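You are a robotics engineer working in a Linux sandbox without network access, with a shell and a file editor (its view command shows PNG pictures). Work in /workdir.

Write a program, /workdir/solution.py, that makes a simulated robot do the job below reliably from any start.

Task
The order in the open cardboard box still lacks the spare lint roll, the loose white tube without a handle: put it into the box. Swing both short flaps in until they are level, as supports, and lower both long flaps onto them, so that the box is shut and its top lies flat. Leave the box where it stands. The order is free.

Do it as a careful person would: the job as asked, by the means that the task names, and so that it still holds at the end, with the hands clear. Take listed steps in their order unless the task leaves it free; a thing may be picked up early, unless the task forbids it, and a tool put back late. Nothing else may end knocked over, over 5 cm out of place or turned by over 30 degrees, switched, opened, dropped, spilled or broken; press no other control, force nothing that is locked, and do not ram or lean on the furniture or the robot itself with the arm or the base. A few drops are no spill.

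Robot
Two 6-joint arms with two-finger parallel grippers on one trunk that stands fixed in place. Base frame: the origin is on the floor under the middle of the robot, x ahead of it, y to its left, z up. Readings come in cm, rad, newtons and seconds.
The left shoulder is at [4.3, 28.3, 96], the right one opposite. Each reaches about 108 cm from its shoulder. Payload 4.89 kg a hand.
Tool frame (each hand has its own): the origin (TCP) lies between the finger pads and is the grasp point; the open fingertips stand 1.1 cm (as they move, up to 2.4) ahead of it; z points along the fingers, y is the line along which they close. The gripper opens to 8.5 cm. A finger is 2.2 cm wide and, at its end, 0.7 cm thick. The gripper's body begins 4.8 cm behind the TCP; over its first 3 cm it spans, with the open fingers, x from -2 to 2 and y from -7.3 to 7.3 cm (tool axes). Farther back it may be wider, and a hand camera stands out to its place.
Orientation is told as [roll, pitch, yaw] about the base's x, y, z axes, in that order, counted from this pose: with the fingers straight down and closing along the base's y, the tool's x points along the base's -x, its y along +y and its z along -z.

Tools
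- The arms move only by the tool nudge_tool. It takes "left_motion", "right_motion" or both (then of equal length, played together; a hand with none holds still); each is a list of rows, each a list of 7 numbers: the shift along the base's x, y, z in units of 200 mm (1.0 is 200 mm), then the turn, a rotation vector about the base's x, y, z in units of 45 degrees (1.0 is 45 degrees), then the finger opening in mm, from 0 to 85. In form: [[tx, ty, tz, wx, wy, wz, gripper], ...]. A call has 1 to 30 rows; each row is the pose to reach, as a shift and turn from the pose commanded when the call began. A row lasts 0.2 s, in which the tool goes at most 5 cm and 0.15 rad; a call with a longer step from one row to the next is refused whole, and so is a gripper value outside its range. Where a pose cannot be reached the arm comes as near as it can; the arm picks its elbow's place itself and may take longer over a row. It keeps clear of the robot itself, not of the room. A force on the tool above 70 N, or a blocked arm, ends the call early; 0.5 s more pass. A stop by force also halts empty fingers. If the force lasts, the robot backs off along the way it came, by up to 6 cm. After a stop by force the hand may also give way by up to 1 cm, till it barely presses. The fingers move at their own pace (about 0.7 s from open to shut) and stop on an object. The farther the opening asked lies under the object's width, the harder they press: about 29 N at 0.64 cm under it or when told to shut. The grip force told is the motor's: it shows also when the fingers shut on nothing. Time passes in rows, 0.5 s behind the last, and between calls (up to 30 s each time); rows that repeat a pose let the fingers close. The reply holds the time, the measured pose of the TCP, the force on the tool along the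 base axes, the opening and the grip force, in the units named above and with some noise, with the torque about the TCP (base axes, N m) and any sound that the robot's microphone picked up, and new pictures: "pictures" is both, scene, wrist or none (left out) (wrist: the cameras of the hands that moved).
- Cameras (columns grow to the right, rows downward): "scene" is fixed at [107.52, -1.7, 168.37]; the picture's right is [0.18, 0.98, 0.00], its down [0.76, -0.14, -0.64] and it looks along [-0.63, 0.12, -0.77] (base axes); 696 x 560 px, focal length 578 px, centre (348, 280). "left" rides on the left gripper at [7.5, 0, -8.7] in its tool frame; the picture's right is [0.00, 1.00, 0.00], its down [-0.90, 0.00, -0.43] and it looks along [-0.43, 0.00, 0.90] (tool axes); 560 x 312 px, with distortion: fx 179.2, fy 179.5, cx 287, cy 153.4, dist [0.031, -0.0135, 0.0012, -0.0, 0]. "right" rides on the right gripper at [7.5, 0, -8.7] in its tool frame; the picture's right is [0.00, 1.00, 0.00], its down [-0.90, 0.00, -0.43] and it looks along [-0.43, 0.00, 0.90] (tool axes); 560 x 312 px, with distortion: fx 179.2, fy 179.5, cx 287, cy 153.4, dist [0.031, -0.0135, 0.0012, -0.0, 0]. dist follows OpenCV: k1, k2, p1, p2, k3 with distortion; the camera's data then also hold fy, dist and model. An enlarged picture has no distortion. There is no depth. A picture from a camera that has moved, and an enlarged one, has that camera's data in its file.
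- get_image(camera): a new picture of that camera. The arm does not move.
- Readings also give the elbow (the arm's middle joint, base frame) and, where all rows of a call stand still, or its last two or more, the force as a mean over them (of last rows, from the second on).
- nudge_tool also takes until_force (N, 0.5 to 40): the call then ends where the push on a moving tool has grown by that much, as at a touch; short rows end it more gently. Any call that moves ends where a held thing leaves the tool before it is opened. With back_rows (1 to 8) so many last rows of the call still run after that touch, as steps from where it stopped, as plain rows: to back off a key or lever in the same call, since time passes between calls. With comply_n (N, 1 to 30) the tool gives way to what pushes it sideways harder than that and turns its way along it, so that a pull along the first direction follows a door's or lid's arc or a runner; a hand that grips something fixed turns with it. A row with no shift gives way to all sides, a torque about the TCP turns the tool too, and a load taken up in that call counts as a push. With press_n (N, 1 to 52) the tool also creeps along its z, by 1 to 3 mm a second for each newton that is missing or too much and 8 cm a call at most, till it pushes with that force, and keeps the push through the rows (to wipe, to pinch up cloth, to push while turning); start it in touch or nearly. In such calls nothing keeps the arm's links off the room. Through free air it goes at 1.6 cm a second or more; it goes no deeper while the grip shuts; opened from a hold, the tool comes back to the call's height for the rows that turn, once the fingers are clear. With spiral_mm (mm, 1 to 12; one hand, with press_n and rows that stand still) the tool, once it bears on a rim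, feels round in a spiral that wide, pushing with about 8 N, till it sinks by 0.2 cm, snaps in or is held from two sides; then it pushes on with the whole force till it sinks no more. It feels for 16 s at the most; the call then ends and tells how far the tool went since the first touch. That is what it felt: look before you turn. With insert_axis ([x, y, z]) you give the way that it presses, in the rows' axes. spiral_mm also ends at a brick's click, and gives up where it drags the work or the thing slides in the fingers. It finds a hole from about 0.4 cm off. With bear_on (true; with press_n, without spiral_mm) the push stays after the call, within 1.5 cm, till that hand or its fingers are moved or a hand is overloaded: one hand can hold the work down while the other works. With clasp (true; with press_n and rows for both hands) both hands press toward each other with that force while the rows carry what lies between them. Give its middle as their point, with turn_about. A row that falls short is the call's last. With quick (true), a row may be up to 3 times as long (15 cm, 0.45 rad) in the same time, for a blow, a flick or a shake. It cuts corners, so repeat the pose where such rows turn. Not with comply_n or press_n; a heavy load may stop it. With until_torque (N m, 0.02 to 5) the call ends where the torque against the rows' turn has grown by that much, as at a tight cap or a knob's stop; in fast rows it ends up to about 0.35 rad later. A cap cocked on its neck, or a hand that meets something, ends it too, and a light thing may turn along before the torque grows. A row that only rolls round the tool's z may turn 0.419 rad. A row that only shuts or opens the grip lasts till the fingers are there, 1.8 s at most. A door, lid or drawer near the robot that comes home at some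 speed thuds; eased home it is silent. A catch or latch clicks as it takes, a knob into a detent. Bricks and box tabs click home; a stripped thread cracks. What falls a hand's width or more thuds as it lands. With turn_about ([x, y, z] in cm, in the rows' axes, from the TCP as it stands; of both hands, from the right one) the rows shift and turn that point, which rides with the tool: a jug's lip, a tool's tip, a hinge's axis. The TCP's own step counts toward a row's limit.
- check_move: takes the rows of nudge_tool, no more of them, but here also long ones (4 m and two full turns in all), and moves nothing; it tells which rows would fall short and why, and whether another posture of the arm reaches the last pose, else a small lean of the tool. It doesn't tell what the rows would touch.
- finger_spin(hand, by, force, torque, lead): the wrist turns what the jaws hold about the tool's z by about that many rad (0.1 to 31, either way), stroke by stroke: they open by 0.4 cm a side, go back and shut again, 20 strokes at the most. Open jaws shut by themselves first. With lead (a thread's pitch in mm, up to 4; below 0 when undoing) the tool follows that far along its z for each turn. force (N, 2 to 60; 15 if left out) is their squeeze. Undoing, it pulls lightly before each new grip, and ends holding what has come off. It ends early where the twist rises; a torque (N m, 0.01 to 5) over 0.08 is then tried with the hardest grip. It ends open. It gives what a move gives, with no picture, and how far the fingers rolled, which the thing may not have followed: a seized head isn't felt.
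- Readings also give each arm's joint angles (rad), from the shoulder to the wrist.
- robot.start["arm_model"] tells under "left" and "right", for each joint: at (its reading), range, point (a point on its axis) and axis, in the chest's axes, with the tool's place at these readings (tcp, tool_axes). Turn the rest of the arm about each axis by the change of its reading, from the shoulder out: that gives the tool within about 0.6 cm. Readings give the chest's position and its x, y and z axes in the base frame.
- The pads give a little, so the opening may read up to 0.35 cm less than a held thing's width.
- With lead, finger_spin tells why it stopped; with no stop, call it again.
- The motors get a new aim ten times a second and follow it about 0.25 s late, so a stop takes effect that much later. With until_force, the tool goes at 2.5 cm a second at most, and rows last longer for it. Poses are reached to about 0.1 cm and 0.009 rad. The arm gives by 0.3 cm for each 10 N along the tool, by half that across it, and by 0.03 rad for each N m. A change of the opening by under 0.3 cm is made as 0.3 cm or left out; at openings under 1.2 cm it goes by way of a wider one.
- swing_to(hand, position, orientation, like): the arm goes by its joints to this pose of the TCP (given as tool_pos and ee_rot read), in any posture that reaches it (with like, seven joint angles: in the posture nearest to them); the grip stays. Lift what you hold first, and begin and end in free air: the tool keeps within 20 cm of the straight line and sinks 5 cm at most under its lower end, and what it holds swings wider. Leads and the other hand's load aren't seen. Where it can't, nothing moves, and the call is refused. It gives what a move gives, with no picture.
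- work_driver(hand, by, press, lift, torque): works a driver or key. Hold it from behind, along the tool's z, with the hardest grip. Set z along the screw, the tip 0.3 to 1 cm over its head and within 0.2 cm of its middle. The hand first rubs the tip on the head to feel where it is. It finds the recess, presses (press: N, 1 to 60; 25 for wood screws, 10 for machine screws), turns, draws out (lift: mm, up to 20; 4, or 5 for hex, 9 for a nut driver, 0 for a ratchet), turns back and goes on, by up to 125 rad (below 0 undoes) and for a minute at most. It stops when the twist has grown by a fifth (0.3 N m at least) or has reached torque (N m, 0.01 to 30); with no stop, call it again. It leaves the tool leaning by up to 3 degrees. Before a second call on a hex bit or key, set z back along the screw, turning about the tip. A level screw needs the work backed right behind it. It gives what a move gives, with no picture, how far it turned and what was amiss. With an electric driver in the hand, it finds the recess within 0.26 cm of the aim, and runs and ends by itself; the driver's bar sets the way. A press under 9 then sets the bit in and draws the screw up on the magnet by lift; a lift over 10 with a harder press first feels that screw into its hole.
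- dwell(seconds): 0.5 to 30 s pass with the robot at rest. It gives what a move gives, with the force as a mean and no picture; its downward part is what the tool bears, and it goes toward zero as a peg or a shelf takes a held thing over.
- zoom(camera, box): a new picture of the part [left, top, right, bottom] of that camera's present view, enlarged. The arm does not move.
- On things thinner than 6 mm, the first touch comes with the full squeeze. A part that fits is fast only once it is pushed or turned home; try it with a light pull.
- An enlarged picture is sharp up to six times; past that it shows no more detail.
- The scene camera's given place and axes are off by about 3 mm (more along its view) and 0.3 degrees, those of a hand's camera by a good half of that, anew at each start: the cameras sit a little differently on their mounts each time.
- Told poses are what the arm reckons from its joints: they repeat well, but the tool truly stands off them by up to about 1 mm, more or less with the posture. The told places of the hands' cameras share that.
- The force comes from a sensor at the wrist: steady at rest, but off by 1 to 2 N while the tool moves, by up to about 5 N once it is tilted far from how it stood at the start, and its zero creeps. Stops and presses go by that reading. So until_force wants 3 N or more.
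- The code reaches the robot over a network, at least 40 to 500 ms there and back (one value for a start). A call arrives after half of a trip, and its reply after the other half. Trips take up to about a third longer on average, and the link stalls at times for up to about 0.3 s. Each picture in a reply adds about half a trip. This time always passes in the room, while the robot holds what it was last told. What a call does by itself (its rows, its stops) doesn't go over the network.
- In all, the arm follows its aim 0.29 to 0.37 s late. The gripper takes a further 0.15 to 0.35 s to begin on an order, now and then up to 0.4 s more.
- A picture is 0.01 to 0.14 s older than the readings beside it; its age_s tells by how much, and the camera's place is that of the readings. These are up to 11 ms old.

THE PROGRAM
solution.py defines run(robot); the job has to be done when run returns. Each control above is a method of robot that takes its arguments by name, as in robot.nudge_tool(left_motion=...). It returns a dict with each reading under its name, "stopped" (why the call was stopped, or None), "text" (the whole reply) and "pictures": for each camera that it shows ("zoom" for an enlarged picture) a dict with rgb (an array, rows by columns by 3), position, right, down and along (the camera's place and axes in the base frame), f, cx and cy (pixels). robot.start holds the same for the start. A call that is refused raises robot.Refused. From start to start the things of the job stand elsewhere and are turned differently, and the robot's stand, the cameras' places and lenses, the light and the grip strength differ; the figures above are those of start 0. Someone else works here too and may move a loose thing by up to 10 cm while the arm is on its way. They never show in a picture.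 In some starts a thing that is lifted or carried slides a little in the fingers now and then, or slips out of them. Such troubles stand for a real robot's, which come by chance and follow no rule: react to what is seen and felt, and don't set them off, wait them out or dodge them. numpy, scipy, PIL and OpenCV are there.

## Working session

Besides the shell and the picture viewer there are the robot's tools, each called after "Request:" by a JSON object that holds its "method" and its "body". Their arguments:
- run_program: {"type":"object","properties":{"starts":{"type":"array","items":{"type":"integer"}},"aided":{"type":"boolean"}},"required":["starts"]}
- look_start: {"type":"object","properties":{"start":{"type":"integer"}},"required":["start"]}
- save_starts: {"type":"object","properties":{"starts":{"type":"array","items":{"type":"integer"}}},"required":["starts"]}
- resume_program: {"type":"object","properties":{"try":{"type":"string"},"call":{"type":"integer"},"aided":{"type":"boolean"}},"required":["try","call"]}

Start 0 reads:
t: 0.0
left_tool_pos: [40.89, 24.06, 126.38]
left_ee_rot: [-0.002, 0.002, 0.0]
left_force: [0.0, 0.0, 0.0]
left_ft_torque: [0.0, 0.0, 0.0]
left_finger_gap: 8.52
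left_finger_force: 0.1
left_joint angles: [0.126, -0.237, 0.0, 1.463, 1.223, 1.569, 0.126]
left_elbow: [-4.0, 42.58, 137.31]
right_tool_pos: [46.48, -9.55, 121.26]
right_ee_rot: [0.0, 0.0, 0.0]
right_force: [0.0, 0.0, 0.0]
right_ft_torque: [0.0, 0.0, 0.0]
right_finger_gap: 8.52
right_finger_force: 0.1
right_joint angles: [0.415, 0.037, 0.0, 1.354, 1.391, 1.571, 0.415]
right_elbow: [7.11, -40.72, 138.5]
chest position: [-0.01, -0.0, 95.99]
chest axes: [[1.0, -0.0002, 0.0], [0.0002, 1.0, 0.0], [0.0, 0.0, 1.0]]
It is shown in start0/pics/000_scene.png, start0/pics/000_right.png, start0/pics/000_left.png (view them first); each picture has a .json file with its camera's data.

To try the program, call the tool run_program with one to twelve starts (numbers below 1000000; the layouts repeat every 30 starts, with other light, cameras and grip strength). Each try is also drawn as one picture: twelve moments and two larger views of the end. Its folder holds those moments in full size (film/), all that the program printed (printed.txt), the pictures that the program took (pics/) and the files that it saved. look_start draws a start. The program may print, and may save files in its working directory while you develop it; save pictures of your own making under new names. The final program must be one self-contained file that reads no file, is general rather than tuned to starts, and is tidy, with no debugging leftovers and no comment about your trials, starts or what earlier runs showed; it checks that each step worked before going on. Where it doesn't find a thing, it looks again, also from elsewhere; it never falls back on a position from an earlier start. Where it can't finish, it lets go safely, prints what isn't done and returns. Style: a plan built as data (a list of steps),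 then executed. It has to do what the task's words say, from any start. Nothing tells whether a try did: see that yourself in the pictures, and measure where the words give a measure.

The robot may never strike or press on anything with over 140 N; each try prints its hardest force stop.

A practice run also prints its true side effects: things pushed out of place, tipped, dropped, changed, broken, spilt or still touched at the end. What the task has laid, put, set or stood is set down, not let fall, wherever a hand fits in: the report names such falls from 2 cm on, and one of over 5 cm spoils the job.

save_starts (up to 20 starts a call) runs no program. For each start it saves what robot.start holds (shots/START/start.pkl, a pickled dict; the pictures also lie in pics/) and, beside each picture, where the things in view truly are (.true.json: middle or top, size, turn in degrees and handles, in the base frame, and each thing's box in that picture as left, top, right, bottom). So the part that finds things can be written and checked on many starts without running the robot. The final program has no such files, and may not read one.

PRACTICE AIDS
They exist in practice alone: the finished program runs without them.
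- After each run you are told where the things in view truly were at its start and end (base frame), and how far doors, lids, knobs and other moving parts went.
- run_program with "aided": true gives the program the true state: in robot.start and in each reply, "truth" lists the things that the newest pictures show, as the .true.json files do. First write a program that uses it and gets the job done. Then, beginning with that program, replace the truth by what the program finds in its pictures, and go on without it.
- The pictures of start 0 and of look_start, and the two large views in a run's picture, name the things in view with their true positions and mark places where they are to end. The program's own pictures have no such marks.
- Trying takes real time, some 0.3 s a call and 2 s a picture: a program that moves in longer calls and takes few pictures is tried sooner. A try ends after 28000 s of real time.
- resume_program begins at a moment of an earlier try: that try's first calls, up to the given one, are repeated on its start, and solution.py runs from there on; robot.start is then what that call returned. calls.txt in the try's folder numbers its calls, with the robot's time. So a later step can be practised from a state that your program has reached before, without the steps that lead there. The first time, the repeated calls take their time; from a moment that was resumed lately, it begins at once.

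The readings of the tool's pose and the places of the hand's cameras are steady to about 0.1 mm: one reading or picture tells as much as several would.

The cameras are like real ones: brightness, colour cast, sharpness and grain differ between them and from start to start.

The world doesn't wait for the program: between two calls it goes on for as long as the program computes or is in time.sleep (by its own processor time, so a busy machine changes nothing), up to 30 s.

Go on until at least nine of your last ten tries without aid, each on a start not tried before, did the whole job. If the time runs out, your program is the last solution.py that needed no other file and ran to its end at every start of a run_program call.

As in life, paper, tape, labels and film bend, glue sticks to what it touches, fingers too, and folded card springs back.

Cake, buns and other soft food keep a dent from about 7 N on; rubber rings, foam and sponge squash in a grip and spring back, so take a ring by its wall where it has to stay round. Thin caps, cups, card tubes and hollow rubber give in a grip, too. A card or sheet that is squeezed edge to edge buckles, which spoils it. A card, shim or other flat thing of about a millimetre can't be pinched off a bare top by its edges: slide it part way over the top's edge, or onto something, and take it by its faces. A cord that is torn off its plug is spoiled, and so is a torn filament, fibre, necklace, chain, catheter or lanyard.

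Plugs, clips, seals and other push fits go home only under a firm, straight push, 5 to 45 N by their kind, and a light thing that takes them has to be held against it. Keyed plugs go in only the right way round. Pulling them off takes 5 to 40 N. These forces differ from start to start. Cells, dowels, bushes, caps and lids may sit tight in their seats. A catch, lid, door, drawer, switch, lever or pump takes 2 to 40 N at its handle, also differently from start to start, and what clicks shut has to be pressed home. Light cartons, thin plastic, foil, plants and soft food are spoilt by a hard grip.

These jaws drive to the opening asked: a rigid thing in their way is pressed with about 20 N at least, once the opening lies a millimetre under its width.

```bash
cd /workdir; ls -laR . | head -50; cat start0/pics/*.json; nproc; free -g
```

```text
.:
total 16
drwxr-xr-x  4 agent agent 4096 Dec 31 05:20 .
drwxr-xr-x 22 root  root  4096 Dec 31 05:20 ..
drwxr-xr-x  2 agent agent 4096 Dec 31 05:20 pics
drwxr-xr-x  3 agent agent 4096 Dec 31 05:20 start0

./pics:
total 8
drwxr-xr-x 2 agent agent 4096 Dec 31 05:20 .
drwxr-xr-x 4 agent agent 4096 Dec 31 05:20 ..

./start0:
total 12
drwxr-xr-x 3 agent agent 4096 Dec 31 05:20 .
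drwxr-xr-x 4 agent agent 4096 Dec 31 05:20 ..
drwxr-xr-x 2 agent agent 4096 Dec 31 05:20 pics

./start0/pics:
total 1000
drwxr-xr-x 2 agent agent   4096 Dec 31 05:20 .
drwxr-xr-x 3 agent agent   4096 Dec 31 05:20 ..
-rw-r--r-- 1 agent agent    270 Jan  1  1970 000_left.json
-rw-r--r-- 1 agent agent 291412 Jan  1  1970 000_left.png
-rw-r--r-- 1 agent agent    270 Jan  1  1970 000_right.json
-rw-r--r-- 1 agent agent 227647 Jan  1  1970 000_right.png
-rw-r--r-- 1 agent agent    194 Jan  1  1970 000_scene.json
-rw-r--r-- 1 agent agent 476387 Jan  1  1970 000_scene.png
{"position": [33.46, 24.08, 135.19], "right": [0.0017, 1.0, -0.0017], "down": [0.9032, -0.0008, 0.4293], "along": [0.4293, -0.0022, -0.9032], "f": 179.2, "cx": 287.0, "cy": 153.4, "fy": 179.5, "dist": [0.031, -0.0135, 0.0012, -0.0, 0], "model": "radial", "age_s": 0.095}{"position": [38.97, -9.59, 130.02], "right": [0.0022, 1.0, -0.0008], "down": [0.9029, -0.0017, 0.4297], "along": [0.4297, -0.0017, -0.9029], "f": 179.2, "cx": 287.0, "cy": 153.4, "fy": 179.5, "dist": [0.031, -0.0135, 0.0012, -0.0, 0], "model": "radial", "age_s": 0.103}{"position": [107.52, -1.7, 168.37], "right": [0.1808, 0.9835, 0.0], "down": [0.757, -0.1392, -0.6384], "along": [-0.6279, 0.1155, -0.7697], "f": 578.3, "cx": 348.0, "cy": 280.0, "age_s": 0.093}2
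               total        used        free      shared  buff/cache   available
Mem:               3           0           3           0           0           3
Swap:              0           0           0
```

View /workdir/start0/pics/000_scene.png

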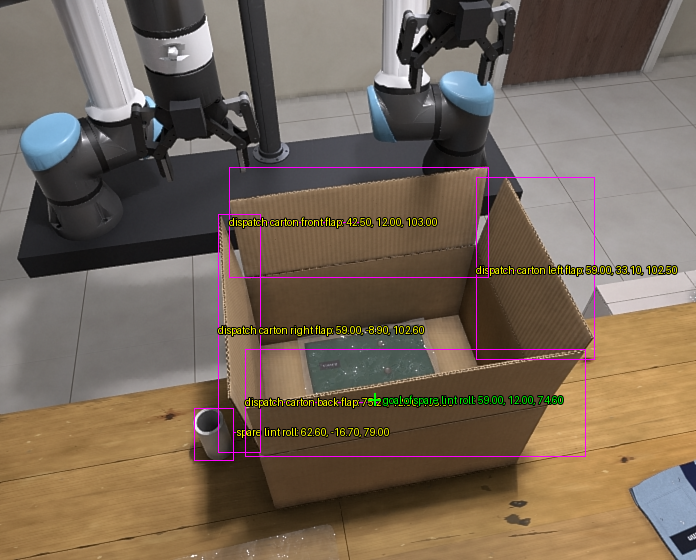

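View /workdir/start0/pics/000_right.png

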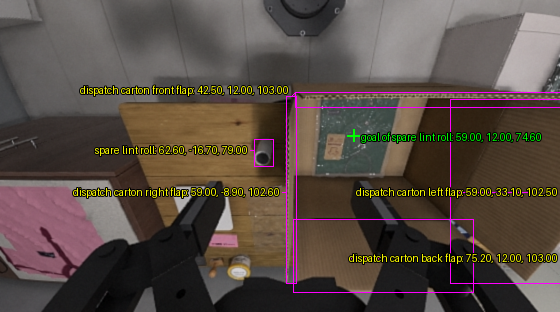

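View /workdir/start0/pics/000_left.png

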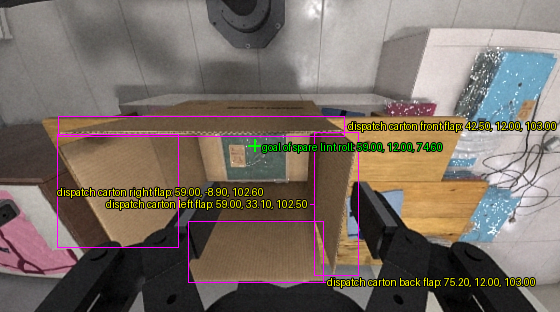

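Request:
{"method": "save_starts", "body": {"starts": [0,1,2,3,4,5,6,7,8,9,10,11,12,13,14,15,16,17,18,19]}}

```text
shots/0: start.pkl, pics/000_scene.true.json, pics/000_right.true.json, pics/000_left.true.json
shots/1: start.pkl, pics/000_scene.true.json, pics/000_right.true.json, pics/000_left.true.json
shots/2: start.pkl, pics/000_scene.true.json, pics/000_right.true.json, pics/000_left.true.json
shots/3: start.pkl, pics/000_scene.true.json, pics/000_right.true.json, pics/000_left.true.json
shots/4: start.pkl, pics/000_scene.true.json, pics/000_right.true.json, pics/000_left.true.json
shots/5: start.pkl, pics/000_scene.true.json, pics/000_right.true.json, pics/000_left.true.json
shots/6: start.pkl, pics/000_scene.true.json, pics/000_right.true.json, pics/000_left.true.json
shots/7: start.pkl, pics/000_scene.true.json, pics/000_right.true.json, pics/000_left.true.json
shots/8: start.pkl, pics/000_scene.true.json, pics/000_right.true.json, pics/000_left.true.json
shots/9: start.pkl, pics/000_scene.true.json, pics/000_right.true.json, pics/000_left.true.json
shots/10: start.pkl, pics/000_scene.true.json, pics/000_right.true.json, pics/000_left.true.json
shots/11: start.pkl, pics/000_scene.true.json, pics/000_right.true.json, pics/000_left.true.json
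shots/12: start.pkl, pics/000_scene.true.json, pics/000_right.true.json, pics/000_left.true.json
shots/13: start.pkl, pics/000_scene.true.json, pics/000_right.true.json, pics/000_left.true.json
shots/14: start.pkl, pics/000_scene.true.json, pics/000_right.true.json, pics/000_left.true.json
shots/15: start.pkl, pics/000_scene.true.json, pics/000_right.true.json, pics/000_left.true.json
shots/16: start.pkl, pics/000_scene.true.json, pics/000_right.true.json, pics/000_left.true.json
shots/17: start.pkl, pics/000_scene.true.json, pics/000_right.true.json, pics/000_left.true.json
shots/18: start.pkl, pics/000_scene.true.json, pics/000_right.true.json, pics/000_left.true.json
shots/19: start.pkl, pics/000_scene.true.json, pics/000_right.true.json, pics/000_left.true.json
```

```bash
cd /workdir; ls shots/0 shots/0/pics; cat shots/0/pics/000_scene.true.json; echo; python3 -c "
import pickle
d=pickle.load(open('shots/0/start.pkl','rb'))
def show(d,ind=0):
    for k,v in d.items():
        if isinstance(v,dict): print(' '*ind,k); show(v,ind+2)
        elif hasattr(v,'shape') and v.size>20: print(' '*ind,k,v.shape,v.dtype)
        else: print(' '*ind,k,repr(v))
show(d)
"; python3 -V; pip list 2>/dev/null
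```

```text
shots/0:
pics
start.pkl

shots/0/pics:
000_left.json
000_left.png
000_left.true.json
000_right.json
000_right.png
000_right.true.json
000_scene.json
000_scene.png
000_scene.true.json
{"time_s": 0.0, "things": [{"name": "spare lint roll", "centre": [62.6, -16.7, 79.0], "size": [4.7, 4.7, 10.0], "yaw": 14.0, "tilt": 0, "foot_top_z": [74.0, 84.0], "box": [194, 408, 233, 460]}, {"name": "carton", "top": [59.0, 12.0, 74.6], "size": [39.9, 30.9], "yaw": -90.0}, {"name": "dispatch carton left flap", "centre": [59.0, 33.1, 102.5], "handles": [[59.0, 34.0, 109.7]], "moves": "turns", "axis": [-1.0, 0.0, 0.0], "pivot": [59.0, 32.2, 94.7], "now": 7.0, "shut_open": [-90.0, 60.0], "box": [476, 177, 594, 359]}, {"name": "dispatch carton right flap", "centre": [59.0, -8.9, 102.6], "handles": [[59.0, -9.5, 109.8]], "moves": "turns", "axis": [1.0, 0.0, 0.0], "pivot": [59.0, -8.2, 94.7], "now": 5.0, "shut_open": [-90.0, 60.0], "box": [218, 214, 260, 452]}, {"name": "dispatch carton back flap", "centre": [75.2, 12.0, 103.0], "handles": [[75.7, 12.0, 110.2]], "moves": "turns", "axis": [0.0, 1.0, 0.0], "pivot": [74.7, 12.0, 95.2], "now": 4.0, "shut_open": [-90.0, 60.0], "box": [245, 349, 585, 456]}, {"name": "dispatch carton front flap", "centre": [42.5, 12.0, 103.0], "handles": [[41.7, 12.0, 110.1]], "moves": "turns", "axis": [0.0, -1.0, 0.0], "pivot": [43.3, 12.0, 95.2], "now": 6.0, "shut_open": [-90.0, 60.0], "box": [229, 167, 488, 277]}]}
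 stopped None
 text 't: 0.0\nleft_tool_pos: [40.89, 24.06, 126.38]\nleft_ee_rot: [-0.002, 0.002, 0.0]\nleft_force: [0.0, 0.0, 0.0]\nleft_ft_torque: [0.0, 0.0, 0.0]\nleft_finger_gap: 8.52\nleft_finger_force: 0.1\nleft_joint angles: [0.126, -0.237, 0.0, 1.463, 1.223, 1.569, 0.126]\nleft_elbow: [-4.0, 42.58, 137.31]\nright_tool_pos: [46.48, -9.55, 121.26]\nright_ee_rot: [0.0, 0.0, 0.0]\nright_force: [0.0, 0.0, 0.0]\nright_ft_torque: [0.0, 0.0, 0.0]\nright_finger_gap: 8.52\nright_finger_force: 0.1\nright_joint angles: [0.415, 0.037, 0.0, 1.354, 1.391, 1.571, 0.415]\nright_elbow: [7.11, -40.72, 138.5]\nchest position: [-0.01, -0.0, 95.99]\nchest axes: [[1.0, -0.0002, 0.0], [0.0002, 1.0, 0.0], [0.0, 0.0, 1.0]]'
 t 0.0
 left_tool_pos [40.89, 24.06, 126.38]
 left_ee_rot [-0.002, 0.002, 0.0]
 left_force [0.0, 0.0, 0.0]
 left_ft_torque [0.0, 0.0, 0.0]
 left_finger_gap 8.52
 left_finger_force 0.1
 left_joint angles [0.126, -0.237, 0.0, 1.463, 1.223, 1.569, 0.126]
 left_elbow [-4.0, 42.58, 137.31]
 right_tool_pos [46.48, -9.55, 121.26]
 right_ee_rot [0.0, 0.0, 0.0]
 right_force [0.0, 0.0, 0.0]
 right_ft_torque [0.0, 0.0, 0.0]
 right_finger_gap 8.52
 right_finger_force 0.1
 right_joint angles [0.415, 0.037, 0.0, 1.354, 1.391, 1.571, 0.415]
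 right_elbow [7.11, -40.72, 138.5]
 chest position [-0.01, -0.0, 95.99]
 chest axes [[1.0, -0.0002, 0.0], [0.0002, 1.0, 0.0], [0.0, 0.0, 1.0]]
 pictures
   scene
     position array([107.52,  -1.7 , 168.37])
     right array([0.1808, 0.9835, 0.    ])
     down array([ 0.757 , -0.1392, -0.6384])
     along array([-0.6279,  0.1155, -0.7697])
     f 578.3
     cx 348.0
     cy 280.0
     age_s 0.093
     rgb (560, 696, 3) uint8
   right
     position array([ 38.97,  -9.59, 130.02])
     right array([ 2.2e-03,  1.0e+00, -8.0e-04])
     down array([ 0.9029, -0.0017,  0.4297])
     along array([ 0.4297, -0.0017, -0.9029])
     f 179.2
     cx 287.0
     cy 153.4
     fy 179.5
     dist array([ 0.031 , -0.0135,  0.0012, -0.    ,  0.    ])
     model 'radial'
     age_s 0.103
     rgb (312, 560, 3) uint8
   left
     position array([ 33.46,  24.08, 135.19])
     right array([ 0.0017,  1.    , -0.0017])
     down array([ 9.032e-01, -8.000e-04,  4.293e-01])
     along array([ 0.4293, -0.0022, -0.9032])
     f 179.2
     cx 287.0
     cy 153.4
     fy 179.5
     dist array([ 0.031 , -0.0135,  0.0012, -0.    ,  0.    ])
     model 'radial'
     age_s 0.095
     rgb (312, 560, 3) uint8
 arm_model
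   left
     at [0.12531, -0.23771, 0.0, 1.46276, 1.22435, 1.5694, 0.12531]
     range [[-2.96706, 2.96706], [-1.65806, 1.95477], [0.0, 0.0], [0.03491, 2.86234], [-1.15192, 4.76475], [-2.96706, 2.96706], [-3.05433, 3.05433]]
     point [[6.0, 42.0, 0.0], [4.27, 28.31, 0.0], [4.27, 28.31, 0.0], [-4.02, 42.56, 41.3], [32.57, 37.95, 54.59], [30.99, 25.34, 54.59], [40.9, 24.08, 44.58]]
     axis [[0.0, 0.0, -1.0], [0.125, 0.9922, 0.0], [0.0, 0.0, 0.0], [0.125, 0.9922, 0.0], [-0.125, -0.9922, 0.0], [0.9922, -0.125, -0.0008], [0.0009, 0.0012, 1.0]]
     slides [False, False, False, False, False, False, False]
     tcp [40.89, 24.07, 30.38]
     tool_axes [[-1.0, 0.0001, 0.0009], [0.0001, 1.0, -0.0012], [-0.0009, -0.0012, -1.0]]
   right
     at [0.41504, 0.03648, 0.0, 1.35472, 1.39103, 1.57097, 0.41504]
     range [[-2.96706, 2.96706], [-1.65806, 1.95477], [0.0, 0.0], [0.03491, 2.86234], [-1.15192, 4.76475], [-2.96706, 2.96706], [-3.05433, 3.05433]]
     point [[6.0, -42.0, 0.0], [0.44, -29.37, 0.0], [0.44, -29.37, 0.0], [7.14, -40.73, 42.47], [42.43, -25.19, 49.48], [37.31, -13.56, 49.48], [46.46, -9.53, 39.47]]
     axis [[0.0, 0.0, 1.0], [-0.4032, 0.9151, 0.0], [0.0, 0.0, 0.0], [-0.4032, 0.9151, 0.0], [0.4032, -0.9151, 0.0], [-0.9151, -0.4032, 0.0001], [-0.0001, -0.0001, -1.0]]
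     slides [False, False, False, False, False, False, False]
     tcp [46.46, -9.54, 25.27]
     tool_axes [[-1.0, 0.0002, 0.0001], [0.0002, 1.0, -0.0001], [-0.0001, -0.0001, -1.0]]
Python 3.13.15
```

```bash
cd /workdir; mkdir -p dev; cat > dev/montage.py <<'E'
import sys,cv2,numpy as np
def montage(files,out,cols=3,scale=1.0,labels=None):
    ims=[]
    for i,f in enumerate(files):
        im=cv2.imread(f) if isinstance(f,str) else f.copy()
        if scale!=1: im=cv2.resize(im,None,fx=scale,fy=scale,interpolation=cv2.INTER_AREA if scale<1 else cv2.INTER_CUBIC)
        if labels: cv2.putText(im,str(labels[i]),(5,22),0,0.7,(0,255,255),2)
        ims.append(im)
    h=max(i.shape[0] for i in ims);w=max(i.shape[1] for i in ims)
    rows=(len(ims)+cols-1)//cols
    M=np.zeros((rows*h,cols*w,3),np.uint8)
    for i,im in enumerate(ims):
        r,c=divmod(i,cols);M[r*h:r*h+im.shape[0],c*w:c*w+im.shape[1]]=im
    cv2.imwrite(out,M)
E
python3 -c "
import sys;sys.path.insert(0,'dev')
from montage import *
montage([f'shots/{i}/pics/000_scene.png' for i in range(0,9)],'pics/m0.png',3,0.9,list(range(0,9)))
montage([f'shots/{i}/pics/000_scene.png' for i in range(9,20)],'pics/m1.png',4,0.7,list(range(9,20)))
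"
```

```text
(no output)
```

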